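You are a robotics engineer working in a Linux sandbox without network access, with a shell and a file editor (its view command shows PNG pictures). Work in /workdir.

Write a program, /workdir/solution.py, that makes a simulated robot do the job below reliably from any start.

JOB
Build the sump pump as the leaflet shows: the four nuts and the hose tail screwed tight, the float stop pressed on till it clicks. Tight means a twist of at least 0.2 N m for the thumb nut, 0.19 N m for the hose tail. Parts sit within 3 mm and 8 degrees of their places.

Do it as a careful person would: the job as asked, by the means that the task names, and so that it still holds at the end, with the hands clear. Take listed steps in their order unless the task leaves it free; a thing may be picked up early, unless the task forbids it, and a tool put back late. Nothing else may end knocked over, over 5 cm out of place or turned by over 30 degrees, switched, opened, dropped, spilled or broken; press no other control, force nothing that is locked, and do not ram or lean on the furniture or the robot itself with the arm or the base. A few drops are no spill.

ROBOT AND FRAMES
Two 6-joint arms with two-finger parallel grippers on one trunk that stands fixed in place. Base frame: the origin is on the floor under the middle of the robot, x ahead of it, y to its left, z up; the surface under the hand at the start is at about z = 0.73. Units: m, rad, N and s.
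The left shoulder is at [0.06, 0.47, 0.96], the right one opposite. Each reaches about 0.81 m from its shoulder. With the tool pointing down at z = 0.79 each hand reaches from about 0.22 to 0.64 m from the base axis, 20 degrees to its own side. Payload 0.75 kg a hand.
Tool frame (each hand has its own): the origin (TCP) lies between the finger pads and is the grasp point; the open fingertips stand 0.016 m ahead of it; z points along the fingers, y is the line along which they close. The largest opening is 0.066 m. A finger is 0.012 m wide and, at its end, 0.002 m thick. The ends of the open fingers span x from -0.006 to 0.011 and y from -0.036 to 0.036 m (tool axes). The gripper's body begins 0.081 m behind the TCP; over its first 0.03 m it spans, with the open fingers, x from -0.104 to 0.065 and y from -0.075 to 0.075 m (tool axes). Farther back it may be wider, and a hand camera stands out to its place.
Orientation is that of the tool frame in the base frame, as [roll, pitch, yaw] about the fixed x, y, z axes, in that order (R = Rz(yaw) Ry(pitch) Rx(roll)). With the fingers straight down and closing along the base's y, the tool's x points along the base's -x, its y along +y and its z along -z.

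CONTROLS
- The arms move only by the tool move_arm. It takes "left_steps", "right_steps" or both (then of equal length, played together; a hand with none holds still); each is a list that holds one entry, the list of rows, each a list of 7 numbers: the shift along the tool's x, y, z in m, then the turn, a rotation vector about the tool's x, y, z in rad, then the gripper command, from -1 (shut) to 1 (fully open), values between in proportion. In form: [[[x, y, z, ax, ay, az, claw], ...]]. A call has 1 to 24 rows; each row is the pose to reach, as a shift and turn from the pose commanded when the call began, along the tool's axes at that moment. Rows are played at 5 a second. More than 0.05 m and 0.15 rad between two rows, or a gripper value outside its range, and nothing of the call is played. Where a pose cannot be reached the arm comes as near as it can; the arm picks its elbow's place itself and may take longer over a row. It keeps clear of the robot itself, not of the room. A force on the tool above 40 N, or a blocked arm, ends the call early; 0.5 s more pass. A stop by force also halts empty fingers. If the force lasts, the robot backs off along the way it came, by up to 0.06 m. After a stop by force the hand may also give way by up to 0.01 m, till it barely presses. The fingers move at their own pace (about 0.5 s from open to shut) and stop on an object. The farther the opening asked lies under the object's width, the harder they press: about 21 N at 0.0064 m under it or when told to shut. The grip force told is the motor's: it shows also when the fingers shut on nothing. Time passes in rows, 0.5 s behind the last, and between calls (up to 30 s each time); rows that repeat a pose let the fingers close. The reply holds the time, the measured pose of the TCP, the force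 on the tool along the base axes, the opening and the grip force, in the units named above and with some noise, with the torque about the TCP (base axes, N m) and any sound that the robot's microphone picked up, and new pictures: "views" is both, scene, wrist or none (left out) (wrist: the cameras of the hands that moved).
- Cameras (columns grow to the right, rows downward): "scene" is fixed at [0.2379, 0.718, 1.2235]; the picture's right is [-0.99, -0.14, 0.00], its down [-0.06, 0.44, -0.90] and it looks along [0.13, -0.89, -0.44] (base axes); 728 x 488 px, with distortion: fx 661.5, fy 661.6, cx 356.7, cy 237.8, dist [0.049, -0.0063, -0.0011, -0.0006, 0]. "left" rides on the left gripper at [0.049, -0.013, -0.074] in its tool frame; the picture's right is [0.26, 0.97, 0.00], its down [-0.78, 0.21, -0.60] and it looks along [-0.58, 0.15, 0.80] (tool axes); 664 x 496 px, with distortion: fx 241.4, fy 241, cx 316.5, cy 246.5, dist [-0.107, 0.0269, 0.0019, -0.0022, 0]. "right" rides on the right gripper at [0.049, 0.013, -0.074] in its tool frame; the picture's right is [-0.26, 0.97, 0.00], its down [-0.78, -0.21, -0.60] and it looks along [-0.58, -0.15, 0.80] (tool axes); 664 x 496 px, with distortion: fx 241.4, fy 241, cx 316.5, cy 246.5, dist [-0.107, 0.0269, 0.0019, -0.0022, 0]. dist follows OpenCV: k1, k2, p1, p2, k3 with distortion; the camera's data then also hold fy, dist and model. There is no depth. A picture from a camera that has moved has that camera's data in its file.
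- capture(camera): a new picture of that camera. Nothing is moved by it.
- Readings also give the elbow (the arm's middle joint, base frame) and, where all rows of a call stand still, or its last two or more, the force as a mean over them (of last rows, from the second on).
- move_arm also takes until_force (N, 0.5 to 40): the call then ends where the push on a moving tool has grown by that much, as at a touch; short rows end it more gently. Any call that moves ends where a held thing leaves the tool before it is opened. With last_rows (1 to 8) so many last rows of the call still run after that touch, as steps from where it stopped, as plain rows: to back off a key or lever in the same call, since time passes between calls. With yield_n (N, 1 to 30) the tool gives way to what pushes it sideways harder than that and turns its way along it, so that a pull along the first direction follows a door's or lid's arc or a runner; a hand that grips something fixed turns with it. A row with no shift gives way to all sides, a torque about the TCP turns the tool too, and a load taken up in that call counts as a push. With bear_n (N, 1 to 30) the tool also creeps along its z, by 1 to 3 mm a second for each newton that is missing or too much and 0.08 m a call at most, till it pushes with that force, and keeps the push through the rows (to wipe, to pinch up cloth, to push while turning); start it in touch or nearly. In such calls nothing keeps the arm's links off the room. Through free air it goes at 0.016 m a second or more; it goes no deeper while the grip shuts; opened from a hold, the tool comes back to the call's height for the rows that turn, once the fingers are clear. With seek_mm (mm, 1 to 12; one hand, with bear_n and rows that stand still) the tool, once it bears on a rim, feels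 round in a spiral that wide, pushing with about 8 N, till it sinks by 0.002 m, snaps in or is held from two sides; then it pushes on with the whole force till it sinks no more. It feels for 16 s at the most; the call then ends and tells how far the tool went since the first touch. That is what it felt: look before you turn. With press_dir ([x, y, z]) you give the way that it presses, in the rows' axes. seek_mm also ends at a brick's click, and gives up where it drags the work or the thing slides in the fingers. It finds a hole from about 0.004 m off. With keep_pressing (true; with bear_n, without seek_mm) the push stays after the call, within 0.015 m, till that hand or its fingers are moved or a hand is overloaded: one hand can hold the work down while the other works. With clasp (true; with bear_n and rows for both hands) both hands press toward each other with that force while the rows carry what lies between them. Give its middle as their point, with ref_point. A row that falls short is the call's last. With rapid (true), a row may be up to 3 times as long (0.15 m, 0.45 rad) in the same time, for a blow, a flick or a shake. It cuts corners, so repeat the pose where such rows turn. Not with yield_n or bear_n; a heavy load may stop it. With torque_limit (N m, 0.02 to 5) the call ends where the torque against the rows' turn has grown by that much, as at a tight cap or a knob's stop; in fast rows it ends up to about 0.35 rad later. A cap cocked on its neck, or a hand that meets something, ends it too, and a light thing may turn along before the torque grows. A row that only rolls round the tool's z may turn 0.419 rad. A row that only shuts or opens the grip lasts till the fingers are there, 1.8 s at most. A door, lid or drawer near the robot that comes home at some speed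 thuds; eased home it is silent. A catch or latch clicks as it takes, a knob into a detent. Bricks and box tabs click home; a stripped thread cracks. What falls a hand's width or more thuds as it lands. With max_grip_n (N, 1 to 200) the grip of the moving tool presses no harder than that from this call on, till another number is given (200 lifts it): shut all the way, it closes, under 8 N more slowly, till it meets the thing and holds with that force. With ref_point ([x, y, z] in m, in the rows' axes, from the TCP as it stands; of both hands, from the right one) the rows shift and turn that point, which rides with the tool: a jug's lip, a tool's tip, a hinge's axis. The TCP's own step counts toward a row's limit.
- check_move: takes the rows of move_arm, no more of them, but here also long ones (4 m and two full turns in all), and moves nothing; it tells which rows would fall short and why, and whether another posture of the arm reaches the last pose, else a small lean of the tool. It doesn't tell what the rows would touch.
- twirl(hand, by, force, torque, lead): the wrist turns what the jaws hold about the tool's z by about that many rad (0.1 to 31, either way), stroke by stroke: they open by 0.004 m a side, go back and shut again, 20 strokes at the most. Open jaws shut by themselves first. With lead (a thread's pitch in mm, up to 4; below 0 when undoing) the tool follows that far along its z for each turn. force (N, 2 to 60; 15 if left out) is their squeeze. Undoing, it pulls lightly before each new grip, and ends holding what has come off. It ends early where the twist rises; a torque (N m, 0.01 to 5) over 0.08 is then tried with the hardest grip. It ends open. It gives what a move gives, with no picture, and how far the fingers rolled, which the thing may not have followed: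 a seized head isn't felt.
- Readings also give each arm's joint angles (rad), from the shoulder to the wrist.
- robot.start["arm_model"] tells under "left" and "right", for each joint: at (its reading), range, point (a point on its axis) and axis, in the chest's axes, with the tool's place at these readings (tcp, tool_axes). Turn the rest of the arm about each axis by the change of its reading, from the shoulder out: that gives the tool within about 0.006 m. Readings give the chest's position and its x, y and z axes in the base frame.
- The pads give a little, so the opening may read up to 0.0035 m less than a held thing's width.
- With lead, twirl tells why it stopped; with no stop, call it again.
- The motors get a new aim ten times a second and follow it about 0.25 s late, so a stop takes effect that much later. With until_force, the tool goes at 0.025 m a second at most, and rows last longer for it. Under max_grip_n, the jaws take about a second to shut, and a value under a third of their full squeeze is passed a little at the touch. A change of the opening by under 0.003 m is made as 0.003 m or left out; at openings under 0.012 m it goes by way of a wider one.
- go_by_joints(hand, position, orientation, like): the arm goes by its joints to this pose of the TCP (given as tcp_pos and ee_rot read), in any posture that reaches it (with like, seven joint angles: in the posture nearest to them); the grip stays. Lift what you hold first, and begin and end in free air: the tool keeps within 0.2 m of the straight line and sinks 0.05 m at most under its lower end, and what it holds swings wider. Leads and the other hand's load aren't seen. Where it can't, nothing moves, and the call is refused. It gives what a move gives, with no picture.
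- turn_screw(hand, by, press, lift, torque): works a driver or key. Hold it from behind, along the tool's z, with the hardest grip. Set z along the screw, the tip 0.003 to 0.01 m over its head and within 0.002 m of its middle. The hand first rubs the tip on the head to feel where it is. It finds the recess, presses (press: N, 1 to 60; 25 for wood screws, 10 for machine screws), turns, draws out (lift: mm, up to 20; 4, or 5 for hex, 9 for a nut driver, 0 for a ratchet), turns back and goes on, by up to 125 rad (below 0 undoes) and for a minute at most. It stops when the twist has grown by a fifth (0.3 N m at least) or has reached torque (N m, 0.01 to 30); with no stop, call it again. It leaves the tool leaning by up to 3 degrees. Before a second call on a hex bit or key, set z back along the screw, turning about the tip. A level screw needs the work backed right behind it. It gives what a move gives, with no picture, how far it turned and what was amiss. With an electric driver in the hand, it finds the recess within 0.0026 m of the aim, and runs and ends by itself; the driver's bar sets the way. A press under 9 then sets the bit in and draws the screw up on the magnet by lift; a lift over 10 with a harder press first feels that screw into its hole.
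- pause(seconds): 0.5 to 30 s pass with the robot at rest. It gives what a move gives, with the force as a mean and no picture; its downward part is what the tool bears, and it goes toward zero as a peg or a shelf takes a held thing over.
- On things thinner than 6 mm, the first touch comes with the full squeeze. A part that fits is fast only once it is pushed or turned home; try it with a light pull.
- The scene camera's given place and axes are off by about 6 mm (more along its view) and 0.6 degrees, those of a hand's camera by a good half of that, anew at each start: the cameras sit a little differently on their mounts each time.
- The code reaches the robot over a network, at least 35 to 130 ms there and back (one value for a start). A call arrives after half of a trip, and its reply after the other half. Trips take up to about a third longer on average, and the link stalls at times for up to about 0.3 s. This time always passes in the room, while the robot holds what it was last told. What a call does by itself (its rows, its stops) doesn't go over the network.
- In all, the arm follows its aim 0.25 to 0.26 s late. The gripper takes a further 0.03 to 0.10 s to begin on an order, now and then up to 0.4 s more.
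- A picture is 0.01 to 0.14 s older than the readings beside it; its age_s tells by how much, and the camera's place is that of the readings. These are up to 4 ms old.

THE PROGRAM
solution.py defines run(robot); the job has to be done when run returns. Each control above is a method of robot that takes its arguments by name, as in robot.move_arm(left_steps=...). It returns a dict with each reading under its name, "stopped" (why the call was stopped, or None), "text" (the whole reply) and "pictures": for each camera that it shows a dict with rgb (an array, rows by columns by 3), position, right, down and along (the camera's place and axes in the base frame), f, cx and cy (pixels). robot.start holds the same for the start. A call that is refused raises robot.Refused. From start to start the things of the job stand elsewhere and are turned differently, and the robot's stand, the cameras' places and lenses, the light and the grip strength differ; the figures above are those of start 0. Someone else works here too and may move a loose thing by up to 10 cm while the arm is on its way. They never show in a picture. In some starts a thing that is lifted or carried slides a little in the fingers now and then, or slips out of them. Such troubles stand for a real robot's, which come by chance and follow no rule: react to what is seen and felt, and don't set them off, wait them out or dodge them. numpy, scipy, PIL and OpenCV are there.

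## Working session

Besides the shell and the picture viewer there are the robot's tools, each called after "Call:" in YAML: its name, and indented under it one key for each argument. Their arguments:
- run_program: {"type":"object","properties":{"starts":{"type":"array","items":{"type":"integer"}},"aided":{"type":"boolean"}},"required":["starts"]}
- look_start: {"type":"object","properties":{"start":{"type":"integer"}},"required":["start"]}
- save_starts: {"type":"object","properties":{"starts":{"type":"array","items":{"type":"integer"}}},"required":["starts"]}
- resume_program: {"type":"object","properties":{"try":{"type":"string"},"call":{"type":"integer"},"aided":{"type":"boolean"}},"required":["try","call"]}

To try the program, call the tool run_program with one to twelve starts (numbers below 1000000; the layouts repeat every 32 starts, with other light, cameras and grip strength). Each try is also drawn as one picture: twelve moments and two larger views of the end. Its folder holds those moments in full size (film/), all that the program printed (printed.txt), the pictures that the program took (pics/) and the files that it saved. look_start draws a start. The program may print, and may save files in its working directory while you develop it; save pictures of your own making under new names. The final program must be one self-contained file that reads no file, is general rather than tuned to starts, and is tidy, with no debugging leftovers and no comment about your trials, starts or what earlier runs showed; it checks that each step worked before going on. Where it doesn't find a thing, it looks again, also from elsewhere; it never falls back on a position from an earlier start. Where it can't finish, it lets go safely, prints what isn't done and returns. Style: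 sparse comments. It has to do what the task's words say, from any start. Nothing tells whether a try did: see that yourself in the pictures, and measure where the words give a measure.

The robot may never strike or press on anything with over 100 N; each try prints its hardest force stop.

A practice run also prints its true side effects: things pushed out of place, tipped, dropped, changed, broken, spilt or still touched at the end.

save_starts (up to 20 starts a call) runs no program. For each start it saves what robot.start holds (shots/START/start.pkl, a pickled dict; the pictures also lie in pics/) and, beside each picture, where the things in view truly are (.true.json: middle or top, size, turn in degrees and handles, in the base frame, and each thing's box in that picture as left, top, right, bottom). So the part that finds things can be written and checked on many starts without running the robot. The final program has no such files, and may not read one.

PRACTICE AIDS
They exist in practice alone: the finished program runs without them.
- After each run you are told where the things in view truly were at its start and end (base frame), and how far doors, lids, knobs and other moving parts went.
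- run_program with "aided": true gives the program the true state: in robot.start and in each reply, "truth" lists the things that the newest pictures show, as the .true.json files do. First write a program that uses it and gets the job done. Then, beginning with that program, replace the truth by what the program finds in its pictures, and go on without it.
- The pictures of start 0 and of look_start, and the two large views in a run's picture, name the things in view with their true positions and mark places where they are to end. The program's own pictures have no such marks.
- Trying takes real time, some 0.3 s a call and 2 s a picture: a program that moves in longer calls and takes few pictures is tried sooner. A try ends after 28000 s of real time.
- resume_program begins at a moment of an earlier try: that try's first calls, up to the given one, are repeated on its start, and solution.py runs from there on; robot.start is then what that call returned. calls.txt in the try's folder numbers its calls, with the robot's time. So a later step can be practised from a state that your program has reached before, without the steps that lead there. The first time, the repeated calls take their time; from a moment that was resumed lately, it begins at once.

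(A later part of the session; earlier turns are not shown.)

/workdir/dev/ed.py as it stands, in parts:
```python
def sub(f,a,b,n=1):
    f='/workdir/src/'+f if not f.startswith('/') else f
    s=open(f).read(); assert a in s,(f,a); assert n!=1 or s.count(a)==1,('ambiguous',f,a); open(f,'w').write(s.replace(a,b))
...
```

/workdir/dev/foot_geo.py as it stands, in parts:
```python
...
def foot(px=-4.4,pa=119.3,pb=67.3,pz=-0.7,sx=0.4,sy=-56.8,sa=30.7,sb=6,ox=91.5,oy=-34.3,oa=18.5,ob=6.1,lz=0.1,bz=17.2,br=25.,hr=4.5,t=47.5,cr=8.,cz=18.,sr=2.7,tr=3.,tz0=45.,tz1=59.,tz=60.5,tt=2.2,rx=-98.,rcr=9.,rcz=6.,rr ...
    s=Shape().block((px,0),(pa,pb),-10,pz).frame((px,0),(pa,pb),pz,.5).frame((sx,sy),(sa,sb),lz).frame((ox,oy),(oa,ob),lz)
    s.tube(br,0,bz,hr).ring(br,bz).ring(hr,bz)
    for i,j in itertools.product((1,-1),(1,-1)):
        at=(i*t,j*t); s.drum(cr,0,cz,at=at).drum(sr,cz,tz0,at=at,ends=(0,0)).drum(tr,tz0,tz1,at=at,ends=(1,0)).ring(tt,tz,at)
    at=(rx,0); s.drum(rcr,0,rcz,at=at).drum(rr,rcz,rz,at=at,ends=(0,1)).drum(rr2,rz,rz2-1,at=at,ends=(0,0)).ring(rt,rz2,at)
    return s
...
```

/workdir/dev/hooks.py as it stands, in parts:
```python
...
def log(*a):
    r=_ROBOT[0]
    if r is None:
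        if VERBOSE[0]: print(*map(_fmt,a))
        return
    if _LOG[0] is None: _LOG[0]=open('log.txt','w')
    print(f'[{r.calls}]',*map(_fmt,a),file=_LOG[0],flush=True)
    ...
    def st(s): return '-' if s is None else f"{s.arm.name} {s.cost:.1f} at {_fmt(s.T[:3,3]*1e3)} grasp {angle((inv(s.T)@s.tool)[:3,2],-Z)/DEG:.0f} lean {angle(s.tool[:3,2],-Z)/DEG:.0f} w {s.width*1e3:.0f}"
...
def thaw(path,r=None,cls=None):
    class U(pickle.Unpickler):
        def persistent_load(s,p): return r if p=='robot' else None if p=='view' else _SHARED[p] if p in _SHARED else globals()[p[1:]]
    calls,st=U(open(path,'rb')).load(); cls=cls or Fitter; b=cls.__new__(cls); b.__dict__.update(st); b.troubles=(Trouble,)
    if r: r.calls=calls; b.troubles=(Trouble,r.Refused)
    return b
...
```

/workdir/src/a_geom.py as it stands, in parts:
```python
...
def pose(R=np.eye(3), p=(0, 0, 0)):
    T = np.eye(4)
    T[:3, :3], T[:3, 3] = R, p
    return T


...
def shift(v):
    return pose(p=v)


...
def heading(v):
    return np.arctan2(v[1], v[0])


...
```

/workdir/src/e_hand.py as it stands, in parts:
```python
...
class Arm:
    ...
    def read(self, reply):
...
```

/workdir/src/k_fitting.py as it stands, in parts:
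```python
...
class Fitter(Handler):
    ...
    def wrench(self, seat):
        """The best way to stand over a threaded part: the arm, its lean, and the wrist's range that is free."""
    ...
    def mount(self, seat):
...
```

```bash
cd /workdir; cat dev/hooks.py dev/xarm.py dev/lib.py dev/plan1.py dev/ed.py dev/fits.py dev/data.py
```

```text
import time as _time
_LOG=[None]; _T0=_time.time()
def _fmt(x): return (np.array2string(x,precision=1,suppress_small=True,max_line_width=300,separator=',').replace(' ','') if isinstance(x,np.ndarray) else f'{x:.2f}' if isinstance(x,float) else str(x))
_ROBOT=[None]
def log(*a):
    r=_ROBOT[0]
    if r is None:
        if VERBOSE[0]: print(*map(_fmt,a))
        return
    if _LOG[0] is None: _LOG[0]=open('log.txt','w')
    print(f'[{r.calls}]',*map(_fmt,a),file=_LOG[0],flush=True)
VERBOSE=[True]
def note(arm,reply):
    ex=[l for l in reply['text'].split('\n') if not l.startswith(('left_','right_','chest','t:','left joints','right joints','left:','right:','stops so far')) and l.strip()]
    if ex or reply['stopped']: log('   !!',arm.name,'; '.join(ex)[:230])
def devrobot(robot):
    r=Rec(robot); _ROBOT[0]=r; return r
_SH=[0]
def shot(view,part,found,others=()):
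    if _ROBOT[0] is None: return
    os.makedirs('fits',exist_ok=True); _SH[0]+=1
    try: Image.fromarray(overlay(view,[(part.shape,found.T)],s=330,pad=25,others=others,gain=1.5)).save(f"fits/{_ROBOT[0].calls:04d}_{_SH[0]:03d}_{part.kind.name.split()[-1]}.jpg",quality=88)
    except Exception as e: log('shot failed',e)
def show(part,m):
    def st(s): return '-' if s is None else f"{s.arm.name} {s.cost:.1f} at {_fmt(s.T[:3,3]*1e3)} grasp {angle((inv(s.T)@s.tool)[:3,2],-Z)/DEG:.0f} lean {angle(s.tool[:3,2],-Z)/DEG:.0f} w {s.width*1e3:.0f}"
    log('PLAN',part.kind.name,None if m is None else f"{m.cost:.1f} {'direct' if m.direct else 'relay'} take {st(m.take)} put {st(m.put)}")
KINDS={k.name:k for k in list(globals().values()) if isinstance(k,Kind)}
_SHARED={**{'S'+n:k.shape for n,k in KINDS.items()},**{'R'+n:k.racked for n,k in KINDS.items() if k.rack},**{'K'+n:k for n,k in KINDS.items()}}
_IDS={id(v):k for k,v in _SHARED.items()}
class _P(pickle.Pickler):
    def persistent_id(s,o):
        if id(o) in _IDS: return _IDS[id(o)]
        if isinstance(o,Rec): return 'robot'
        if isinstance(o,View): return 'view'
        if isinstance(o,type) and o.__name__ in globals() and globals()[o.__name__] is o and o.__module__ not in('builtins',) and not o.__module__.startswith(('numpy','scipy')): return 'C'+o.__name__
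def checkpoint(b,tag):
    r=_ROBOT[0]
    if r is None: return
    log('checkpoint',tag,'call',r.calls,'t',b.arms[0].reply['t'] if b.arms[0].reply['t']>b.arms[1].reply['t'] else b.arms[1].reply['t'],'real',int(_time.time()-_T0),'cpu',int(_time.process_time()))
    st={k:v for k,v in b.__dict__.items() if k!='troubles'}
    with open(f'ck_{tag}.pkl','wb') as f: _P(f).dump((r.calls,st))
    pickle.dump(TRUTH,open('truth.pkl','wb'))
def thaw(path,r=None,cls=None):
    class U(pickle.Unpickler):
        def persistent_load(s,p): return r if p=='robot' else None if p=='view' else _SHARED[p] if p in _SHARED else globals()[p[1:]]
    calls,st=U(open(path,'rb')).load(); cls=cls or Fitter; b=cls.__new__(cls); b.__dict__.update(st); b.troubles=(Trouble,)
    if r: r.calls=calls; b.troubles=(Trouble,r.Refused)
    return b
def restore(robot,path): return thaw(path,devrobot(robot))
TRUTH=[]
def truly(kind,T):
    r=_ROBOT[0]
    if r is None or not r.truth: return ''
    lo,hi=kind.shape.bounds(); m=apply(T,(lo+hi)/2); c=[t for t in (r.truth if kind is None else r.known.values()) if t['name']==('stop' if kind is STOP and t['name']=='stop' else kind.name)]
    c=[t for t in r.truth if t['name'] in (kind.name,'stop'*(kind is STOP))] or c
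    if not c: return ''
    t=min(c,key=lambda t:norm(m-t['centre'])); d=(m-t['centre'])*1e3
    return f"| err {d[0]:.1f},{d[1]:.1f},{d[2]:.1f} tilt {angle(T[:3,2],Z)/DEG:.1f}/{t['tilt']}"+('' if kind.round else f" yaw {heading(T[:3,0])/DEG:.0f}/{t['yaw']}")
exec(open('/workdir/dev/lib.py').read())
from rec import *
SH={'left':np.array([.06,.47,.96]),'right':np.array([.06,-.47,.96])}
def readT(r,n): return pose(Rotation.from_euler('xyz',r[n+'_ee_rot']).as_matrix(),r[n+'_tcp_pos'])
def readq(r,n):
    q=np.array(r[n+'_joint angles'])[[0,1,3,4,5,6]]
    return q*([-1,1,1,-1,1,-1] if n=='left' else 1)
exec(open('/workdir/dev/hooks.py').read())
class FakeRobot:
    def __init__(s,start): s.start=start
def startviews(s):
    d=pickle.load(open(f'/workdir/shots/{s}/start.pkl','rb')); out=[]
    for n in SH:
        R=FakeRobot(d); R.capture=lambda camera:d; a=Arm(R,n); v=a.picture(); a.find_fingers(v); out.append(a.picture())
    return out
def packview(v):
    return dict(n=v.arm.name,number=v.number,T=v.T,reading=v.reading,width=v.width,mount=v.arm.mount,offsets=v.arm.offsets.copy())
def unpack(run,p):
    files=sorted(glob.glob(run+f"/pics/*_{p['n']}.png"),key=lambda a:int(a.split('/')[-1].split('_')[0]))
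    path=files[p['number']]; v=View(loadpic(path),p['T']); v.path=path; v.width=p['width']; v.tool=p['T']@inv(p['mount'])
    v.free=finger_depth(v,v.tool,v.width); return v
def mosaic(views,z=.745,pitch=.001):
    xs=np.arange(.75,.18,-pitch); ys=np.arange(.48,-.72,-pitch); P=np.stack([*np.meshgrid(xs,ys,indexing='ij'),np.full((len(xs),len(ys)),z)],-1)
    out=np.zeros(P.shape[:2]+(3,),np.uint8); best=np.full(P.shape[:2],9.); cnt=np.zeros(P.shape[:2])
    for v in views:
        uv=v.project(P).astype(np.float32); d=np.linalg.norm(P-v.T[:3,3],axis=-1); ok=v.shows(uv,10)&(apply(inv(v.T),P)[...,2]>0.03); c=d*d/(v.T[2,3]-z); m=ok&(c<best); best[m]=c[m]; out[m]=cv2.remap(v.rgb,uv,None,1)[m]; cnt+=ok&(c<.45)
    return out,best,cnt
import glob,json,pickle,sys,os,time
from PIL import Image,ImageDraw
for _f in sorted(glob.glob('/workdir/src/*.py')): exec(compile(open(_f).read(),_f,'exec'))
sys.path.insert(0,'/workdir/dev')
from mont import mont,zoom
np.set_printoptions(precision=2,suppress=True,linewidth=200)
def loadpic(path):
    p=json.load(open(path.replace('.png','.json'))); p['rgb']=np.array(Image.open(path).convert('RGB')); return p
def load(path): 
    v=View(loadpic(path)); v.path=path; return v
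def overlay(view,items,box=None,s=3,gain=1.3,pad=12,others=()):
    E=[Edges(view,sh,T,4,others) for sh,T in items]
    if box is None:
        uv=np.concatenate([e.uv for e in E]+[view.project(items[0][1][:3,3])[None]]); box=(*np.maximum(uv.min(0)-pad,0).astype(int),*np.minimum(uv.max(0)+pad,view.size).astype(int))
    box=tuple(int(b) for b in box)
    if s is None or s>20: s=max(1,int((s or 400)/max(box[2]-box[0],box[3]-box[1])))
    im=zoom(view.rgb,box,s,None,gain,step=1000); d=ImageDraw.Draw(im)
    for e in E:
        for (u,v),q,w in zip((e.uv+.5-box[:2])*s,e.support(),e.weight):
            if w>0.05: d.rectangle([u-.5,v-.5,u+.5,v+.5],fill=(0,255,0) if q>.4 else (255,0,255))
    return np.array(im)
def refine(make,g,obs,free,sigma,iters=8,spreads=None,gs=2.,verbose=True,tie=None):
    """obs: list of [view,T]; g dict of geometry"""
    g0=dict(g); g=dict(g)
    for it in range(iters):
        s=(spreads or [2,1.5,1.2,1,1,.8,.8,.8,.8,.8,.8,.8])[it]
        sh=make(**g); var=[make(**{**g,k:g[k]+1e-4}) for k in free]
        n=len(free)+6*len(obs); H=np.zeros((n,n)); b=np.zeros(n); sc=[]
        for i,(v,T) in enumerate(obs):
            e=Edges(v,sh,T,int(2.5*s+2)); C=inv(v.T)@T; eye=inv(C)[:3,3]; sp=3.0*norm(eye-sh.middle)/v.f[0]
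            J=np.zeros((len(e.P),n))
            for j,u in enumerate(var):
                P=u.outline(eye,sp)[0]
                if len(P)==len(sh.outline(eye,sp)[0]): J[:,j]=((P[e.index]-e.P)*e.J[:,:3]).sum(1)/1e-4
            o=len(free)+6*i; J[:,o:o+6]=e.J
            d,sure=e.match(np.zeros(len(e.P)),s); w=e.weight*sure
            H+=J.T@(J*w[:,None]); b+=J.T@(w*d); H[o:o+6,o:o+6]+=np.diag(np.asarray(sigma)**-2.); sc.append(e.weight@e.support()/e.weight.sum())
        if tie is not None:
            m=len(obs); G=np.concatenate([gap(obs[0][1],T) for v,T in obs]); W=np.kron(np.eye(m)-1/m,np.diag(np.asarray(tie)**-2.)); o=len(free); H[o:,o:]+=W; b[o:]-=W@G
        for j,k in enumerate(free): H[j,j]+=gs**-2; b[j]-=(g[k]-g0[k])*gs**-2
        x=np.linalg.solve(H,b)
        for j,k in enumerate(free): g[k]+=x[j]
        for i,o in enumerate(obs): o[1]=o[1]@step(x[len(free)+6*i:][:6])
    if verbose:
        sd=np.sqrt(np.diag(np.linalg.inv(H))); print(', '.join(f'{k}={g[k]:.2f}({sd[j]:.2f})' for j,k in enumerate(free))); print('scores',np.array(sc))
    return g
def dark_fingers(v):
    m=np.ones(v.rgb.shape[:2],np.uint8)
    poly=[[(0,345),(241,217),(255,236),(225,430),(200,496),(0,496)],[(386,180),(664,204),(664,496),(500,496),(495,420),(387,208)],[(0,470),(664,455),(664,496),(0,496)]]
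    if 'left' in v.path: poly=[[(0,215),(241,187),(240,218),(135,450),(130,496),(0,496)],[(391,240),(401,226),(664,352),(664,496),(440,496),(420,430)],[(0,455),(664,470),(664,496),(0,496)]]
    for p in poly: cv2.fillPoly(m,[np.array(p)],0)
    v.free=cv2.erode(m,np.ones((7,7),np.uint8)); return v
_n=__name__; __name__='x'; exec(open('/workdir/dev/data.py').read())
def offline_bench(s):
    path=f'/tmp/bench{s}.pkl'
    d,V=loadrun(s); E=[(p['n'],unpack(RUNS[s],p)) for p in d['early']]
    R=FakeRobot(pickle.load(open(f'/workdir/shots/{s}/start.pkl','rb'))); R.Refused=KeyError; b=Fitter(R)
    for a in b.arms: a.wood=wood_colour([v for m,v in E if m==a.name],d['foot']); a.robot=None
    for v in V: v.arm=b.arms[v.name=='left']
    b.foot=Part(FOOT,d['foot']); b.foot.place=np.eye(4); b.parts=[b.foot]; b.join(b.foot)
    class R2: truth=d['things']; known={}; calls=0
    global truly
    t0=truly
    def truly(k,T):
        _ROBOT[0]=R2; r=t0(k,T); _ROBOT[0]=None; return r
    b.identify(V); truly=t0
    with open(path,'wb') as f: _P(f).dump((0,{k:v for k,v in b.__dict__.items() if k!='troubles'}))
    return b
if _n=='__main__':
  for s in map(int,sys.argv[1:]):
    t=time.time(); print('== start',s); offline_bench(s); print('time',time.time()-t)
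def sub(f,a,b,n=1):
    f='/workdir/src/'+f if not f.startswith('/') else f
    s=open(f).read(); assert a in s,(f,a); assert n!=1 or s.count(a)==1,('ambiguous',f,a); open(f,'w').write(s.replace(a,b))
def between(f,a,b,new):
    f='/workdir/src/'+f; s=open(f).read(); i=s.index(a); j=s.index(b,i) if b else len(s); open(f,'w').write(s[:i]+new+s[j:])
import sys,glob
sys.path.insert(0,'/workdir/dev')
from PIL import Image,ImageDraw
run=glob.glob(f'/workdir/runs/{sys.argv[1]}*')[0]; a,b=int(sys.argv[2]),int(sys.argv[3]); S=int(sys.argv[4]) if len(sys.argv)>4 else 220; pat=sys.argv[5] if len(sys.argv)>5 else ''
F=[f for f in sorted(glob.glob(run+'/fits/*')) if a<=int(f.split('/')[-1][:4])<=b and pat in f.split('/')[-1]][:30]; cols=min(len(F),1320//S)
m=Image.new('RGB',(S*cols,S*((len(F)+cols-1)//cols)))
for k,f in enumerate(F):
    i=Image.open(f); s=S/max(i.size); i=i.resize((int(i.width*s),int(i.height*s)),Image.LANCZOS); ImageDraw.Draw(i).text((2,2),f.split('/')[-1][:-4],fill=(0,255,255)); m.paste(i,(k%cols*S,k//cols*S))
m.save('/tmp/m.png')
exec(open('/workdir/dev/xarm.py').read())
RUNS={int(r.split('start')[1]):r for r in sorted(glob.glob('/workdir/runs/037_start*'))}
RUNS=dict(sorted(RUNS.items()))
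def loadrun(s):
    run=RUNS[s]; d=pickle.load(open(run+'/data.pkl','rb'))
    V=[unpack(run,p) for p in d['views']]
    for v,p in zip(V,d['views']): v.name=p['n']
    return d,V
```

```bash
cd /workdir; cat dev/rec.py; export OMP_NUM_THREADS=1 OPENBLAS_NUM_THREADS=1; (python3 dev/plan1.py 1 4 5 8 11 13 > /tmp/p1.txt 2>&1 &  python3 dev/plan1.py 14 15 18 23 24 27 > /tmp/p2.txt 2>&1; wait); cat /tmp/p1.txt /tmp/p2.txt | awk '/==|time|label|Error|True/ || !/err -?[0-3]\.[0-9],-?[0-3]\.[0-9]/' | cut -c1-150
```

```text
import pickle
class Rec:
    """logs all calls; pictures are referenced by their number per camera"""
    def __init__(s,robot):
        s.robot=robot; s.Refused=robot.Refused; s.start=robot.start; s.n={}; s.f=open('log.pkl','wb'); s.calls=0; s.tag=None; s.truth=None; s.known={}; s.put('start',{},robot.start)
    def put(s,name,kw,r):
        d={k:v for k,v in r.items() if k!='pictures'}; d['pics']={}
        for c,p in (r.get('pictures') or {}).items():
            d['pics'][c]=s.n.get(c,0); p['number']=s.n.get(c,0); s.truth=r.get('truth'); s.n[c]=s.n.get(c,0)+1
        for t in r.get('truth') or []: s.known[t['name'],tuple(t['centre'])]=t
        pickle.dump((name,kw,d,s.tag),s.f); s.f.flush()
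    def __getattr__(s,name):
        def f(**kw):
            r=getattr(s.robot,name)(**kw); s.calls+=1; s.put(name,kw,r); return r
        return f
def readlog(d):
    import glob
    L=[]; f=open(d+'/log.pkl','rb'); files={c:sorted(glob.glob(d+f'/pics/*_{c}.png'),key=lambda a:int(a.split('/')[-1].split('_')[0])) for c in('left','right','scene')}
    while True:
        try: L.append(pickle.load(f))
        except EOFError: break
        L[-1][2]['files']={c:files[c][k] for c,k in L[-1][2]['pics'].items() if k<len(files[c])}
    return L
== start 1
found pump casing 0.77 [503.1,229.9,762.5] 0.39 False | err -6.6,-3.1,-1.6 tilt 0.4/0 yaw 73/73.0
label [-11.,-21.1,228.2,-7.4]
found pump motor 0.66 [502.4,-353.6,779.3] 0.31 False | err -9.6,0.4,-1.7 tilt 0.3/0 yaw -132/-132.0
found switch float 0.72 [321.9,-421.8,759.3] 0.28 True | err -9.1,0.2,-0.7 tilt 0.3/0
found casing seal 0.75 [532.6,-186.8,754.3] 0.08 False | err -8.4,1.2,0.3 tilt 0.1/0
found check valve 0.69 [294.3,101.5,758.6] 0.52 False | err -9.7,1.5,-0.4 tilt 0.5/0
found float stop 0.65 [320.5,-211.1,749.7] 0.11 False 
found thumb nut 0.78 [269.7,-345.3,747.7] 0.40 True | err 10.7,-204.3,8.7 tilt 0.4/26
found thumb nut 0.76 [275.7,-200.6,748.] 0.16 True | err 16.7,-59.6,9.0 tilt 0.2/26
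found thumb nut 0.74 [248.9,-142.6,737.8] 23.34 True | err -10.1,-1.6,-1.2 tilt 23.3/26
found thumb nut 0.61 [249.4,-14.3,742.9] 88.10 True | err -10.6,-1.3,-0.1 tilt 88.1/90
found impeller 0.75 [509.1,-98.2,764.4] 0.33 False | err -9.9,0.8,0.4 tilt 0.3/0
found inlet screen 0.68 [515.,77.8,748.6] 0.17 False | err -9.0,-2.2,-1.4 tilt 0.2/0
found stud washer 0.80 [393.7,132.1,750.8] 0.02 False | err -9.3,-2.9,-0.2 tilt 0.0/0
found stud washer 0.80 [338.3,136.7,750.6] 0.02 False | err -9.7,1.7,-0.4 tilt 0.0/0
found stud washer 0.79 [393.7,184.2,750.6] 0.07 False | err -9.3,-2.8,-0.4 tilt 0.1/0
found stud washer 0.79 [338.3,188.6,750.8] 0.07 False | err -9.7,1.6,-0.2 tilt 0.1/0
found hose tail 0.72 [374.9,290.5,762.] 0.28 False 
found thrust bush 0.69 [289.4,167.6,745.3] 0.04 False | err -9.6,1.6,-0.7 tilt 0.0/0
found ceramic shaft 0.65 [539.6,18.7,778.8] 0.10 False | err -7.4,-3.3,-0.2 tilt 0.1/0
time 8.927642345428467
== start 4
found pump casing 0.77 [570.2,262.3,763.4] 0.83 False | err -2.5,-5.8,-0.4 tilt 0.8/0 yaw 108/108.0
label [-1.9,-12.2,-5.,-13.8]
found pump motor 0.73 [562.9,-306.1,781.8] 0.25 True | err -10.1,-3.1,0.8 tilt 0.3/0 yaw 81/81.0
found switch float 0.71 [273.2,-335.5,747.5] 90.55 True | err -10.8,-3.5,-3.5 tilt 90.6/90
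found casing seal 0.81 [586.3,-133.2,755.9] 0.10 False | err -6.7,-3.2,1.9 tilt 0.1/0
found check valve 0.68 [283.9,152.6,735.7] 99.89 True | err -5.1,-1.4,-1.3 tilt 99.9/99
found float stop 0.63 [392.9,-316.,749.8] 0.10 False 
found thumb nut 0.75 [499.4,-192.2,748.8] 0.09 False | err -7.6,-4.2,-0.2 tilt 0.1/0
found thumb nut 0.74 [345.7,-264.1,747.5] 0.04 False | err -161.3,-76.1,-1.5 tilt 0.0/0
found thumb nut 0.73 [317.1,-66.1,747.4] 0.29 True | err -6.9,-4.1,-1.6 tilt 0.3/0
found thumb nut 0.72 [386.3,-392.4,739.6] 33.28 True | err -120.7,-204.4,-9.4 tilt 33.3/0
found impeller 0.81 [319.2,65.4,764.4] 0.17 True | err -4.8,-1.6,0.4 tilt 0.2/0
found inlet screen 0.66 [593.7,145.6,749.9] 0.38 False | err -4.3,-4.4,-0.1 tilt 0.4/0
found stud washer 0.78 [448.9,188.3,750.7] 0.03 False | err -4.1,-3.7,-0.3 tilt 0.0/0
found stud washer 0.77 [394.2,239.8,751.] 0.02 False | err -3.8,-4.2,-0.0 tilt 0.0/0
found stud washer 0.76 [449.1,239.8,750.8] 0.05 False | err -3.9,-4.2,-0.2 tilt 0.0/0
found stud washer 0.74 [393.8,188.2,750.8] 0.04 False | err -4.2,-3.8,-0.2 tilt 0.0/0
found hose tail 0.74 [336.7,246.1,764.3] 0.22 True 
found thrust bush 0.67 [521.6,166.8,746.] 0.11 False | err -4.4,-4.2,0.0 tilt 0.1/0
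found ceramic shaft 0.53 [593.6,75.9,778.9] 0.22 False | err -4.4,-4.1,-0.1 tilt 0.2/0
time 13.156445980072021
== start 5
label [-1.1,-78.1,128.5,-0.]
found pump motor 0.64 [595.8,-511.8,780.9] 0.63 False | err -0.2,-5.8,-0.1 tilt 0.6/0 yaw -94/-93.0
found switch float 0.59 [431.7,-620.4,747.7] 89.85 True | err -1.3,-4.4,-3.3 tilt 89.8/90
found casing seal 0.80 [594.,-334.7,755.2] 0.07 False | err 1.0,-4.7,1.2 tilt 0.1/0
found float stop 0.52 [394.2,-532.9,749.5] 0.16 True 
found thumb nut 0.72 [629.8,-270.9,748.3] 0.29 False | err 2.8,-4.9,-0.7 tilt 0.3/0
found thumb nut 0.69 [476.5,-406.1,748.] 0.10 False | err -150.5,-140.1,-1.0 tilt 0.1/0
found thumb nut 0.62 [312.2,-384.,739.] 34.92 True | err -238.8,-172.0,-10.0 tilt 34.9/0
found impeller 0.67 [618.2,-186.1,764.2] 0.39 False | err 1.2,-6.1,0.2 tilt 0.4/0
found inlet screen 0.66 [331.4,-91.9,751.7] 0.17 True | err 2.4,-2.9,1.7 tilt 0.2/0
found stud washer 0.77 [457.4,-10.5,750.9] 0.01 False | err 4.4,-2.5,-0.1 tilt 0.0/0
found hose tail 0.62 [306.1,157.4,757.4] 22.59 True 
found thrust bush 0.64 [602.4,-333.,745.7] 0.12 False | err 1.4,-5.0,-0.3 tilt 0.1/0
found ceramic shaft 0.62 [599.8,-125.7,779.3] 0.19 False | err 1.8,-5.7,0.3 tilt 0.2/0
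time 13.25664234161377
== start 8
found pump casing 0.74 [582.4,365.9,765.] 1.27 False | err -6.7,1.7,0.7 tilt 1.3/0 yaw -140/-140.0
label [-22.,-6.,-10.3,15.3]
found check valve 0.74 [241.8,122.2,735.9] 101.75 True | err -4.2,0.2,-1.1 tilt 101.8/99
found float stop 0.57 [343.8,-125.1,749.9] 0.13 True 
found thumb nut 0.78 [443.7,125.7,748.9] 0.17 False | err -4.3,1.7,-0.1 tilt 0.2/0
found thumb nut 0.71 [353.1,-183.6,747.9] 0.05 False | err -214.9,-166.6,-1.1 tilt 0.1/0
found thumb nut 0.71 [411.6,-264.4,748.5] 0.46 False | err -156.4,-247.4,-0.5 tilt 0.5/0
found impeller 0.72 [280.8,-196.2,764.4] 0.34 True | err -1.2,-0.2,0.4 tilt 0.3/0
found inlet screen 0.69 [352.,123.2,750.5] 0.19 False | err -4.0,1.2,0.5 tilt 0.2/0
found stud washer 0.82 [343.6,193.5,750.9] 0.01 False | err -4.4,1.5,-0.1 tilt 0.0/0
found stud washer 0.78 [397.7,193.6,750.8] 0.03 False | err -5.3,1.6,-0.2 tilt 0.0/0
found stud washer 0.77 [397.,244.3,750.8] 0.02 False | err -6.0,0.3,-0.2 tilt 0.0/0
found stud washer 0.72 [343.3,246.1,750.5] 0.03 False | err -4.7,2.1,-0.5 tilt 0.0/0
found hose tail 0.74 [469.1,188.3,765.1] 0.19 False 
found thrust bush 0.83 [584.4,58.9,736.6] 15.49 True | err -3.6,-1.1,-9.4 tilt 15.5/0
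time 12.575484991073608
== start 11
label [-0.1,30.6,-3.7,-13.1]
found float stop 0.65 [498.9,-50.1,750.] 0.07 False 
found thumb nut 0.73 [300.6,-383.5,742.6] 91.00 True | err -2.4,0.5,-0.4 tilt 91.0/90
found thumb nut 0.73 [395.7,-198.3,748.3] 0.15 False | err 92.7,185.7,5.3 tilt 0.2/90
found thumb nut 0.72 [563.7,-40.9,748.] 0.08 False | err 106.7,404.1,7.0 tilt 0.1/50
found thumb nut 0.68 [455.1,-445.1,741.4] 54.30 True | err -1.9,-0.1,0.4 tilt 54.3/50
found hose tail 0.72 [331.7,152.9,763.5] 0.31 True 
time 12.227235078811646
== start 13
label [0.,52.6,-53.4,-2.3]
found pump motor 0.65 [689.8,-476.2,783.] 1.15 False | err 6.8,0.8,2.0 tilt 1.2/0 yaw 164/163.0
found switch float 0.72 [534.8,-540.8,758.1] 0.45 False | err 6.8,0.2,-1.9 tilt 0.5/0
found casing seal 0.85 [649.6,-328.3,754.5] 0.02 False | err 6.6,1.7,0.5 tilt 0.0/0
found check valve 0.68 [368.7,-126.5,747.2] 0.11 True | err 5.7,0.5,0.2 tilt 0.1/0
found float stop 0.66 [420.2,-533.9,749.9] 0.14 False 
found thumb nut 0.75 [387.3,-418.1,748.2] 0.03 True | err 6.3,-0.1,-0.8 tilt 0.0/0
found thumb nut 0.75 [443.8,-470.5,748.] 0.27 False | err 6.8,0.5,-1.0 tilt 0.3/0
found thumb nut 0.74 [506.4,-319.1,747.9] 0.09 False | err 6.4,0.9,-1.1 tilt 0.1/0
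found thumb nut 0.73 [516.,-473.8,748.4] 0.19 False | err 7.0,0.2,-0.6 tilt 0.2/0
found impeller 0.79 [382.6,-253.9,764.] 0.24 True | err 5.6,0.1,-0.0 tilt 0.2/0
found inlet screen 0.62 [364.8,50.6,745.2] 18.91 True | err 2.8,-0.4,-1.8 tilt 18.9/18
found stud washer 0.77 [508.2,-6.2,750.7] 0.07 False | err 5.2,1.8,-0.3 tilt 0.1/0
found stud washer 0.75 [453.,-6.6,750.3] 0.07 False | err 5.0,1.4,-0.7 tilt 0.1/0
found ceramic shaft 0.69 [653.6,-118.,779.2] 0.30 False | err 5.6,2.0,0.2 tilt 0.3/0
time 9.00105905532837
== start 14
found pump casing 0.52 [657.,234.6,758.6] 11.71 True | err -4.8,-2.5,-4.3 tilt 11.7/12 yaw -87/-87.0
label [0.,-10.6,-47.2,-1.7]
found pump motor 0.68 [637.6,-440.9,781.] 0.34 True | err -6.4,-0.9,-0.0 tilt 0.3/0 yaw 66/66.0
found switch float 0.75 [460.9,-396.8,758.5] 0.37 False | err -8.1,-1.8,-1.5 tilt 0.4/0
found casing seal 0.78 [622.1,-247.1,754.4] 0.12 False | err -6.9,-1.1,0.4 tilt 0.1/0
found float stop 0.64 [392.6,-414.7,749.5] 0.09 False 
found thumb nut 0.74 [355.,-193.4,748.] 0.12 True | err -25.0,-103.4,-1.0 tilt 0.1/0
found thumb nut 0.73 [357.2,33.,748.] 0.10 False | err -22.8,123.0,-1.0 tilt 0.1/0
found thumb nut 0.73 [374.2,-91.7,748.2] 0.04 False | err -5.8,-1.7,-0.8 tilt 0.0/0
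found thumb nut 0.64 [345.9,-371.9,742.2] 90.80 True | err -7.1,-1.9,-0.8 tilt 90.8/90
found impeller 0.78 [481.4,-284.7,763.4] 0.26 False | err -6.6,-1.7,-0.6 tilt 0.3/0
found inlet screen 0.62 [523.9,99.3,749.5] 0.10 False | err -5.1,-1.7,-0.5 tilt 0.1/0
found stud washer 0.83 [464.4,118.7,750.6] 0.01 False | err -4.6,-1.3,-0.4 tilt 0.0/0
found stud washer 0.82 [409.5,116.1,750.9] 0.00 False | err -4.5,-0.9,-0.1 tilt 0.0/0
found stud washer 0.76 [411.8,64.2,750.7] 0.04 False | err -5.2,-0.8,-0.3 tilt 0.0/0
found stud washer 0.76 [466.7,66.8,750.4] 0.04 False | err -5.3,-1.2,-0.6 tilt 0.0/0
found hose tail 0.72 [403.8,197.9,764.9] 0.37 False 
found thrust bush 0.69 [573.7,-86.1,745.6] 0.13 False | err -5.3,-1.1,-0.4 tilt 0.1/0
found ceramic shaft 0.66 [617.5,-37.4,778.8] 0.28 False | err -4.5,-1.4,-0.2 tilt 0.3/0
time 7.541010856628418
== start 15
found pump casing 0.67 [498.,267.7,764.4] 1.51 False | err 2.2,-4.8,0.0 tilt 1.5/0 yaw 116/116.0
label [0.,-2.3,-18.3,-9.4]
found pump motor 0.69 [658.,-389.1,780.] 9.04 True | err -2.0,-3.1,1.0 tilt 9.0/9 yaw 76/76.0
found float stop 0.68 [441.5,-315.6,750.] 0.05 False 
found thumb nut 0.74 [327.7,-224.6,747.5] 0.26 True | err -1.3,-2.6,-1.5 tilt 0.3/0
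found thumb nut 0.73 [511.7,-273.6,747.8] 0.06 False | err 182.7,-51.6,-1.2 tilt 0.1/0
found thumb nut 0.70 [309.5,-122.1,741.9] 92.12 True | err -19.5,99.9,-7.1 tilt 92.1/0
found impeller 0.79 [304.2,-301.9,757.6] 22.85 True | err -1.8,-2.9,-1.4 tilt 22.9/23
found inlet screen 0.61 [598.2,46.1,750.3] 0.06 False | err 1.2,-4.9,0.3 tilt 0.1/0
found stud washer 0.79 [454.1,139.9,750.9] 0.01 False | err 2.1,-4.1,-0.1 tilt 0.0/0
found stud washer 0.78 [398.5,87.8,750.9] 0.00 False | err 1.5,-4.2,-0.1 tilt 0.0/0
found stud washer 0.76 [453.8,87.6,750.9] 0.01 False | err 1.8,-4.4,-0.1 tilt 0.0/0
found hose tail 0.70 [342.3,81.1,765.1] 0.11 True 
found thrust bush 0.57 [624.8,112.,745.6] 0.06 True | err 1.8,-5.0,-0.4 tilt 0.1/0
time 10.909332990646362
== start 18
found pump casing 0.77 [522.6,214.9,764.9] 0.48 False | err -4.6,-0.7,0.8 tilt 0.5/0 yaw -109/-109.0
label [-18.4,-8.6,-46.3,25.5]
found switch float 0.72 [466.,-472.1,759.] 0.08 True | err -4.0,2.9,-1.0 tilt 0.1/0
found casing seal 0.77 [537.9,-227.4,753.8] 0.51 False | err -5.1,2.6,-0.2 tilt 0.5/0
found check valve 0.67 [233.4,221.8,747.2] 54.07 True | err 0.4,5.8,10.2 tilt 54.1/99
found float stop 0.54 [255.8,-285.1,737.7] 0.11 True 
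found thumb nut 0.76 [281.9,-60.2,747.9] 0.43 True | err 17.9,160.8,5.9 tilt 0.4/56
found thumb nut 0.73 [378.8,-457.,748.9] 0.15 False | err -4.2,2.0,-0.1 tilt 0.2/0
found thumb nut 0.69 [335.2,-444.1,748.2] 0.10 False | err -47.8,14.9,-0.8 tilt 0.1/0
found thumb nut 0.65 [260.1,-220.9,741.4] 56.86 True | err -3.9,0.1,-0.6 tilt 56.9/56
found stud washer 0.80 [399.,143.8,750.6] 0.01 False | err -4.0,-0.2,-0.4 tilt 0.0/0
found stud washer 0.80 [344.4,148.1,751.] 0.01 False | err -3.6,4.1,-0.0 tilt 0.0/0
found hose tail 0.78 [288.5,137.8,762.8] 0.30 True 
found ceramic shaft 0.62 [543.5,-18.7,778.8] 0.06 False | err -4.5,1.3,-0.2 tilt 0.1/0
time 10.13733696937561
== start 23
found pump casing 0.78 [655.6,282.9,764.6] 0.79 False | err -5.2,-0.7,1.0 tilt 0.8/0 yaw 129/129.0
label [27.9,-0.,-24.6,-24.4]
found pump motor 0.70 [625.6,-316.4,780.1] 0.37 False | err -4.4,0.6,-0.9 tilt 0.4/0 yaw 0/0.0
found switch float 0.73 [350.4,-232.3,752.3] 26.34 True | err -4.6,-0.3,-0.7 tilt 26.3/26
found check valve 0.70 [534.4,134.1,758.8] 0.09 False | err -5.6,2.1,-0.2 tilt 0.1/0
found float stop 0.63 [524.4,-390.8,750.1] 0.10 False 
found thumb nut 0.73 [557.5,-224.,748.1] 0.12 False | err 139.5,130.0,-0.9 tilt 0.1/0
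found thumb nut 0.72 [459.5,-275.2,747.7] 0.38 False | err 41.5,78.8,-1.3 tilt 0.4/0
found thumb nut 0.71 [413.3,-354.1,748.5] 0.12 False | err -4.7,-0.1,-0.5 tilt 0.1/0
found thumb nut 0.62 [430.8,-443.7,741.8] 89.73 True | err -5.2,0.3,-1.2 tilt 89.7/90
found impeller 0.77 [654.9,-56.8,763.8] 0.26 False | err -4.1,0.2,-0.2 tilt 0.3/0
found inlet screen 0.70 [622.2,103.6,750.3] 0.17 False | err -4.8,1.6,0.3 tilt 0.2/0
found stud washer 0.80 [498.6,142.2,750.6] 0.02 False | err -4.4,0.2,-0.4 tilt 0.0/0
found stud washer 0.80 [443.1,142.1,751.1] 0.01 False | err -4.9,0.1,0.1 tilt 0.0/0
found stud washer 0.79 [498.5,194.6,751.] 0.01 False | err -4.5,0.6,-0.0 tilt 0.0/0
found stud washer 0.78 [443.,194.5,751.1] 0.00 False | err -5.0,0.5,0.1 tilt 0.0/0
found hose tail 0.67 [379.1,215.1,765.9] 0.43 True 
found thrust bush 0.57 [375.6,104.5,746.3] 0.09 True | err -5.4,-0.5,0.3 tilt 0.1/0
found ceramic shaft 0.65 [642.9,31.8,778.7] 0.43 False | err -5.1,1.8,-0.3 tilt 0.4/0
time 12.02904748916626
== start 24
found pump casing 0.72 [635.9,393.3,763.2] 0.45 False | err -2.2,-4.8,-0.7 tilt 0.5/0 yaw -62/-61.0
label [7.8,-1.2,-17.2,-14.]
found pump motor 0.61 [650.4,-289.7,779.8] 0.97 True | err -6.6,0.3,-1.2 tilt 1.0/0 yaw 50/50.0
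found switch float 0.64 [482.4,-182.,759.3] 0.21 False | err -7.6,-2.0,-0.7 tilt 0.2/0
found casing seal 0.80 [622.5,-122.,753.5] 0.12 False | err -7.5,-1.0,-0.5 tilt 0.1/0
found check valve 0.64 [368.,245.,758.8] 0.06 False | err -4.0,1.0,-0.2 tilt 0.1/0
found float stop 0.64 [379.4,53.4,749.8] 0.12 False 
found thumb nut 0.73 [437.4,-306.7,748.3] 0.11 False | err -49.6,-65.7,-0.7 tilt 0.1/0
found thumb nut 0.70 [492.2,-130.,747.6] 0.02 False | err 5.2,111.0,-1.4 tilt 0.0/0
found thumb nut 0.70 [480.5,-241.5,748.] 0.08 False | err -6.5,-0.5,-1.0 tilt 0.1/0
found thumb nut 0.68 [370.8,-89.1,748.8] 0.04 False | err -7.2,-1.1,-0.2 tilt 0.0/0
found impeller 0.71 [623.7,-32.4,764.5] 0.45 False | err -7.3,-1.4,0.5 tilt 0.4/0
found inlet screen 0.62 [632.7,155.6,748.8] 0.19 False | err -4.3,-3.4,-1.2 tilt 0.2/0
found stud washer 0.78 [489.,201.3,750.8] 0.01 False | err -4.0,-0.7,-0.2 tilt 0.0/0
found stud washer 0.75 [433.8,202.2,750.9] 0.03 False | err -4.2,-0.8,-0.1 tilt 0.0/0
found hose tail 0.68 [378.7,370.5,766.2] 0.23 False 
found thrust bush 0.42 [347.8,-167.5,736.7] 18.11 True | err -5.2,-1.5,-1.3 tilt 18.1/90
found ceramic shaft 0.62 [631.2,85.7,779.] 0.30 False | err -5.8,-3.3,0.0 tilt 0.3/0
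time 10.908088445663452
== start 27
found pump casing 0.77 [497.5,388.8,764.9] 0.63 False | err -0.6,-6.3,0.6 tilt 0.6/0 yaw -92/-92.0
label [3.7,-28.4,-33.7,-2.4]
found pump motor 0.71 [489.5,-431.8,781.3] 9.06 True | err -5.5,0.2,1.3 tilt 9.1/9 yaw 40/41.0
found switch float 0.72 [515.4,-179.3,760.1] 0.26 False | err -5.6,-2.3,0.1 tilt 0.3/0
found casing seal 0.77 [586.8,-175.4,755.6] 0.05 False | err -5.2,-1.4,1.6 tilt 0.1/0
found float stop 0.63 [604.4,-287.4,749.8] 0.26 False 
found thumb nut 0.76 [645.5,-321.2,739.2] 33.47 True | err -5.5,-1.2,0.2 tilt 33.5/34
found thumb nut 0.75 [355.,-370.1,748.] 0.27 False | err 48.0,-166.1,5.0 tilt 0.3/90
found thumb nut 0.73 [306.6,-353.8,741.6] 56.06 True | err -0.4,-149.8,-1.4 tilt 56.1/90
found thumb nut 0.72 [300.6,-208.3,742.4] 89.44 True | err -6.4,-4.3,-0.6 tilt 89.4/90
found impeller 0.81 [425.8,-90.2,763.8] 0.16 False | err -5.2,-3.2,-0.2 tilt 0.2/0
found inlet screen 0.71 [594.,100.5,753.1] 0.58 False | err -3.0,-5.5,3.1 tilt 0.6/0
found stud washer 0.80 [449.8,144.4,750.7] 0.01 False | err -2.2,-4.6,-0.3 tilt 0.0/0
found hose tail 0.56 [662.7,249.7,761.5] 20.83 True 
found thrust bush 0.66 [501.5,-127.9,745.9] 0.05 False | err -5.5,-3.9,-0.1 tilt 0.0/0
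found ceramic shaft 0.63 [593.3,29.8,779.6] 0.19 False | err -3.7,-6.2,0.6 tilt 0.2/0
time 12.470502138137817
```

```bash
cd /workdir; cat > dev/plan2.py <<'E'
exec(open('/workdir/dev/xarm.py').read())
def sim(s):
    b=thaw(f'/tmp/bench{s}.pkl'); print('== start',s,'foot',b.foot.T[:3,3]*1e3,round(heading(b.foot.T[:3,0])/DEG)); n=0
    for p in b.parts: p.unsure=False
    def take(part,st):
        part.T=st.T; part.arm=st.arm; part.held=inv(st.tool)@st.T; st.arm.load=part; st.arm.width=st.width; part.shape=part.kind.shape; b.n+=1
    def set_down(part,st):
        part.T=st.T; part.arm.load=None; part.arm=part.held=None; part.relays+=1
    b.take,b.set_down,b.n=take,set_down,0
    b.inspect=lambda p: setattr(p,'unsure',False) or True
    def insert(part,st,seat,rise):
        site=b.site(seat); goal=site@pose((inv(site)@st.T)[:3,:3]); part.arm.load=None; part.arm=part.held=None; part.T=goal; part.place=inv(b.foot.T)@goal; seat.part=part
    b.insert=insert
    def tighten(seat):
        arm,lean,lo,hi=b.wrench(seat); log('WRENCH',seat.kind.name,arm.name,lean/DEG,lo/DEG,hi/DEG,(hi-lo)/DEG)
        home=b.site(seat)@shift(-Z*seat.thread); seat.part.T,seat.part.place=home,inv(b.foot.T)@home
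    b.tighten=b.press=tighten
    for seat in b.seats:
        t=time.time()
        try: b.mount(seat)
        except Trouble as e:
            print('TROUBLE',e); 
            if seat.part is None:
                p=next(p for p in b.parts if p.kind is seat.kind and p.place is None); p.T=b.site(seat); p.place=inv(b.foot.T)@p.T
                if p.arm: p.arm.load=None; p.arm=None
        if time.time()-t>1.5: print('   time',round(time.time()-t,1))
    print('takes',b.n)
for s in map(int,sys.argv[1:]):
    t=time.time(); sim(s); print('total time',time.time()-t)
E
export OMP_NUM_THREADS=1 OPENBLAS_NUM_THREADS=1; python3 dev/plan2.py 1 2>&1 | cut -c1-170
```

```text
== start 1 foot [391.96 -37.45 753.76] -90
Traceback (most recent call last):
  File "/workdir/dev/plan2.py", line 29, in <module>
    t=time.time(); sim(s); print('total time',time.time()-t)
                   ~~~^^^
  File "/workdir/dev/plan2.py", line 20, in sim
    try: b.mount(seat)
         ~~~~~~~^^^^^^
  File "/workdir/src/k_fitting.py", line 253, in mount
    self.insert(part, self.bring(part, goal, rise - seat.lift), seat, rise)
                      ~~~~~~~~~~^^^^^^^^^^^^^^^^^^^^^^^^^^^^^^
  File "/workdir/src/j_handling.py", line 135, in bring
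    move = self.plan(part, aim, rise)
  File "/workdir/src/j_handling.py", line 85, in plan
    stops = [twins(kind, part.T, True), twins(kind, part.T if goal is None else goal)] + [s for s, _ in spots]
             ~~~~~^^^^^^^^^^^^^^^^^^^^
  File "/workdir/src/j_handling.py", line 18, in twins
    ends = [T] + [T @ turn(Y * np.pi, kind.shape.middle)] * (flipped and kind.two_way and T[2, 2] < 0.7)
                 ~~~~~~~~~~~~~~~~~~~~~~~~~~~~~~~~~~~~~~~~~^~~~~~~~~~~~~~~~~~~~~~~~~~~~~~~~~~~~~~~~~~~~~~
TypeError: can't multiply sequence by non-int of type 'numpy.bool'
```

```bash
cd /workdir; python3 - <<'E'
import sys; sys.path.insert(0,'dev')
from ed import *
sub('j_handling.py',"* (flipped and kind.two_way and T[2, 2] < 0.7)","* bool(flipped and kind.two_way and T[2, 2] < 0.7)")
E
export OMP_NUM_THREADS=1 OPENBLAS_NUM_THREADS=1; python3 dev/plan2.py 1 2>&1 | cut -c1-170
```

```text
== start 1 foot [391.96 -37.45 753.76] -90
PLAN ceramic shaft 0.7 direct take left 0.1 at [539.6,18.7,741.8] grasp 24 lean 24 w 8 put left 0.0 at [392.,-37.5,757.3] grasp 24 lean 24 w 8
PLAN ceramic shaft 0.0 direct take - put left 0.0 at [392.,-37.5,757.3] grasp 24 lean 24 w 8
PLAN inlet screen 0.4 direct take left 0.1 at [515.1,77.8,740.1] grasp 12 lean 12 w 58 put left 0.0 at [392.,-37.5,753.8] grasp 12 lean 12 w 58
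PLAN inlet screen 0.0 direct take - put left 0.0 at [392.,-37.5,753.8] grasp 12 lean 12 w 58
PLAN thrust bush 1.6 direct take left 0.8 at [289.4,167.6,740.8] grasp 12 lean 12 w 17 put left 0.4 at [392.,-37.5,771.] grasp 12 lean 12 w 17
PLAN thrust bush 0.4 direct take - put left 0.4 at [392.,-37.5,771.] grasp 12 lean 12 w 17
PLAN pump casing 0.7 direct take left 0.0 at [503.2,229.8,740.6] grasp 0 lean 0 w 18 put left 0.2 at [392.,-37.5,771.] grasp 0 lean 0 w 18
PLAN pump casing 0.2 direct take - put left 0.2 at [392.,-37.5,771.] grasp 0 lean 0 w 18
PLAN impeller 0.3 direct take right 0.0 at [509.,-98.2,742.4] grasp 12 lean 12 w 25 put right 0.0 at [392.1,-37.5,780.] grasp 12 lean 12 w 25
PLAN impeller 0.0 direct take - put right 0.0 at [392.1,-37.5,780.] grasp 12 lean 12 w 25
PLAN casing seal 0.1 direct take right 0.1 at [532.6,-186.8,751.8] grasp 0 lean 0 w 5 put right 0.0 at [392.3,-37.5,826.1] grasp 0 lean 0 w 5
PLAN casing seal 0.0 direct take - put right 0.0 at [392.3,-37.5,826.1] grasp 0 lean 0 w 5
PLAN pump motor 0.0 direct take right 0.0 at [502.3,-353.4,740.3] grasp 0 lean 0 w 58 put right 0.0 at [392.1,-37.5,795.8] grasp 0 lean 0 w 58
PLAN pump motor 0.0 direct take - put right 0.0 at [392.1,-37.5,795.8] grasp 0 lean 0 w 58
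PLAN stud washer 1.6 direct take right 0.3 at [338.3,136.7,749.6] grasp 24 lean 24 w 18 put right 0.1 at [439.3,-84.4,806.5] grasp 24 lean 24 w 18
PLAN stud washer 0.1 direct take - put right 0.1 at [439.3,-84.4,806.5] grasp 24 lean 24 w 18
   time 6.0
PLAN stud washer 0.4 direct take left 0.0 at [393.7,132.1,749.8] grasp 0 lean 0 w 18 put left 0.4 at [345.1,9.5,807.] grasp 0 lean 0 w 18
PLAN stud washer 0.4 direct take - put left 0.4 at [345.1,9.5,807.] grasp 0 lean 0 w 18
   time 1.8
PLAN stud washer 0.9 direct take left 0.0 at [393.7,184.2,749.6] grasp 12 lean 12 w 18 put left 0.1 at [439.1,9.6,806.6] grasp 12 lean 12 w 18
PLAN stud washer 0.1 direct take - put left 0.1 at [439.1,9.6,806.6] grasp 12 lean 12 w 18
   time 2.9
PLAN stud washer 1.3 direct take left 0.0 at [338.3,188.6,749.8] grasp 24 lean 24 w 18 put left 0.2 at [345.3,-84.5,807.] grasp 24 lean 24 w 18
PLAN stud washer 0.2 direct take - put left 0.2 at [345.3,-84.5,807.] grasp 24 lean 24 w 18
PLAN thumb nut 0.1 direct take right 0.0 at [275.7,-200.6,741.] grasp 0 lean 0 w 26 put right 0.1 at [439.3,-84.4,808.7] grasp 0 lean 0 w 26
PLAN thumb nut 0.1 direct take - put right 0.1 at [439.3,-84.4,808.7] grasp 0 lean 0 w 26
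WRENCH thumb nut right 0.00 59.59 123.76 64.17
PLAN thumb nut 0.1 direct take right 0.1 at [269.6,-345.4,740.7] grasp 0 lean 0 w 26 put right 0.0 at [345.1,9.5,809.2] grasp 0 lean 0 w 26
PLAN thumb nut 0.0 direct take - put right 0.0 at [345.1,9.5,809.2] grasp 0 lean 0 w 26
WRENCH thumb nut right 0.00 73.34 137.51 64.17
PLAN thumb nut 3.4 relay take right 0.3 at [251.6,-142.5,731.3] grasp 36 lean 13 w 26 put right 0.2 at [528.8,-100.4,742.] grasp 36 lean 36 w 26
PLAN thumb nut 2.1 relay take - put right 0.2 at [528.8,-100.4,742.] grasp 36 lean 36 w 26
PLAN thumb nut 0.4 direct take right 0.0 at [528.8,-100.4,742.] grasp 12 lean 12 w 26 put right 0.1 at [439.1,9.6,808.8] grasp 12 lean 12 w 26
PLAN thumb nut 0.1 direct take - put right 0.1 at [439.1,9.6,808.8] grasp 12 lean 12 w 26
WRENCH thumb nut left 8.00 -137.51 -64.17 73.34
   time 4.2
PLAN thumb nut 6.3 relay take right 0.1 at [256.4,-14.3,742.7] grasp 90 lean 2 w 26 put right 0.1 at [528.,-347.4,754.8] grasp 90 lean 0 w 26
PLAN thumb nut 3.9 relay take - put right 0.1 at [528.,-347.4,754.8] grasp 90 lean 0 w 26
PLAN thumb nut 1.3 direct take right 0.3 at [528.,-347.4,754.8] grasp 36 lean 54 w 26 put right 0.2 at [345.3,-84.5,809.2] grasp 36 lean 36 w 26
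PLAN thumb nut 0.2 direct take - put right 0.2 at [345.3,-84.5,809.2] grasp 36 lean 36 w 26
WRENCH thumb nut right 0.00 -22.92 41.25 64.17
   time 16.3
PLAN check valve 1.1 direct take right 0.1 at [294.3,101.6,741.7] grasp 12 lean 12 w 10 put right 0.7 at [392.2,-125.5,790.9] grasp 12 lean 12 w 10
PLAN check valve 0.7 direct take - put right 0.7 at [392.2,-125.5,790.9] grasp 12 lean 12 w 10
PLAN hose tail 2.2 direct take left 0.3 at [374.8,290.4,738.] grasp 36 lean 36 w 23 put left 0.5 at [392.3,-125.5,810.9] grasp 36 lean 36 w 23
PLAN hose tail 0.5 direct take - put left 0.5 at [392.3,-125.5,810.9] grasp 36 lean 36 w 23
WRENCH hose tail right 0.00 -160.43 45.84 206.26
   time 2.2
PLAN switch float 2.1 relay take right 0.0 at [321.9,-421.8,741.2] grasp 0 lean 0 w 42 put right 0.0 at [289.3,50.5,742.] grasp 0 lean 0 w 42
PLAN switch float 2.0 relay take - put right 0.0 at [289.3,50.5,742.] grasp 0 lean 0 w 42
PLAN switch float 0.0 direct take left 0.0 at [289.3,50.5,742.] grasp 0 lean 0 w 42 put left 0.0 at [391.9,60.5,761.3] grasp 0 lean 0 w 42
PLAN switch float 0.0 direct take - put left 0.0 at [391.9,60.5,761.3] grasp 0 lean 0 w 42
PLAN float stop 0.9 direct take right 0.3 at [320.5,-211.1,741.8] grasp 24 lean 24 w 18 put right 0.0 at [392.2,60.5,836.8] grasp 24 lean 24 w 18
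PLAN float stop 0.0 direct take - put right 0.0 at [392.2,60.5,836.8] grasp 24 lean 24 w 18
WRENCH float stop left 0.00 -160.43 45.84 206.26
takes 22
total time 42.04608154296875
```

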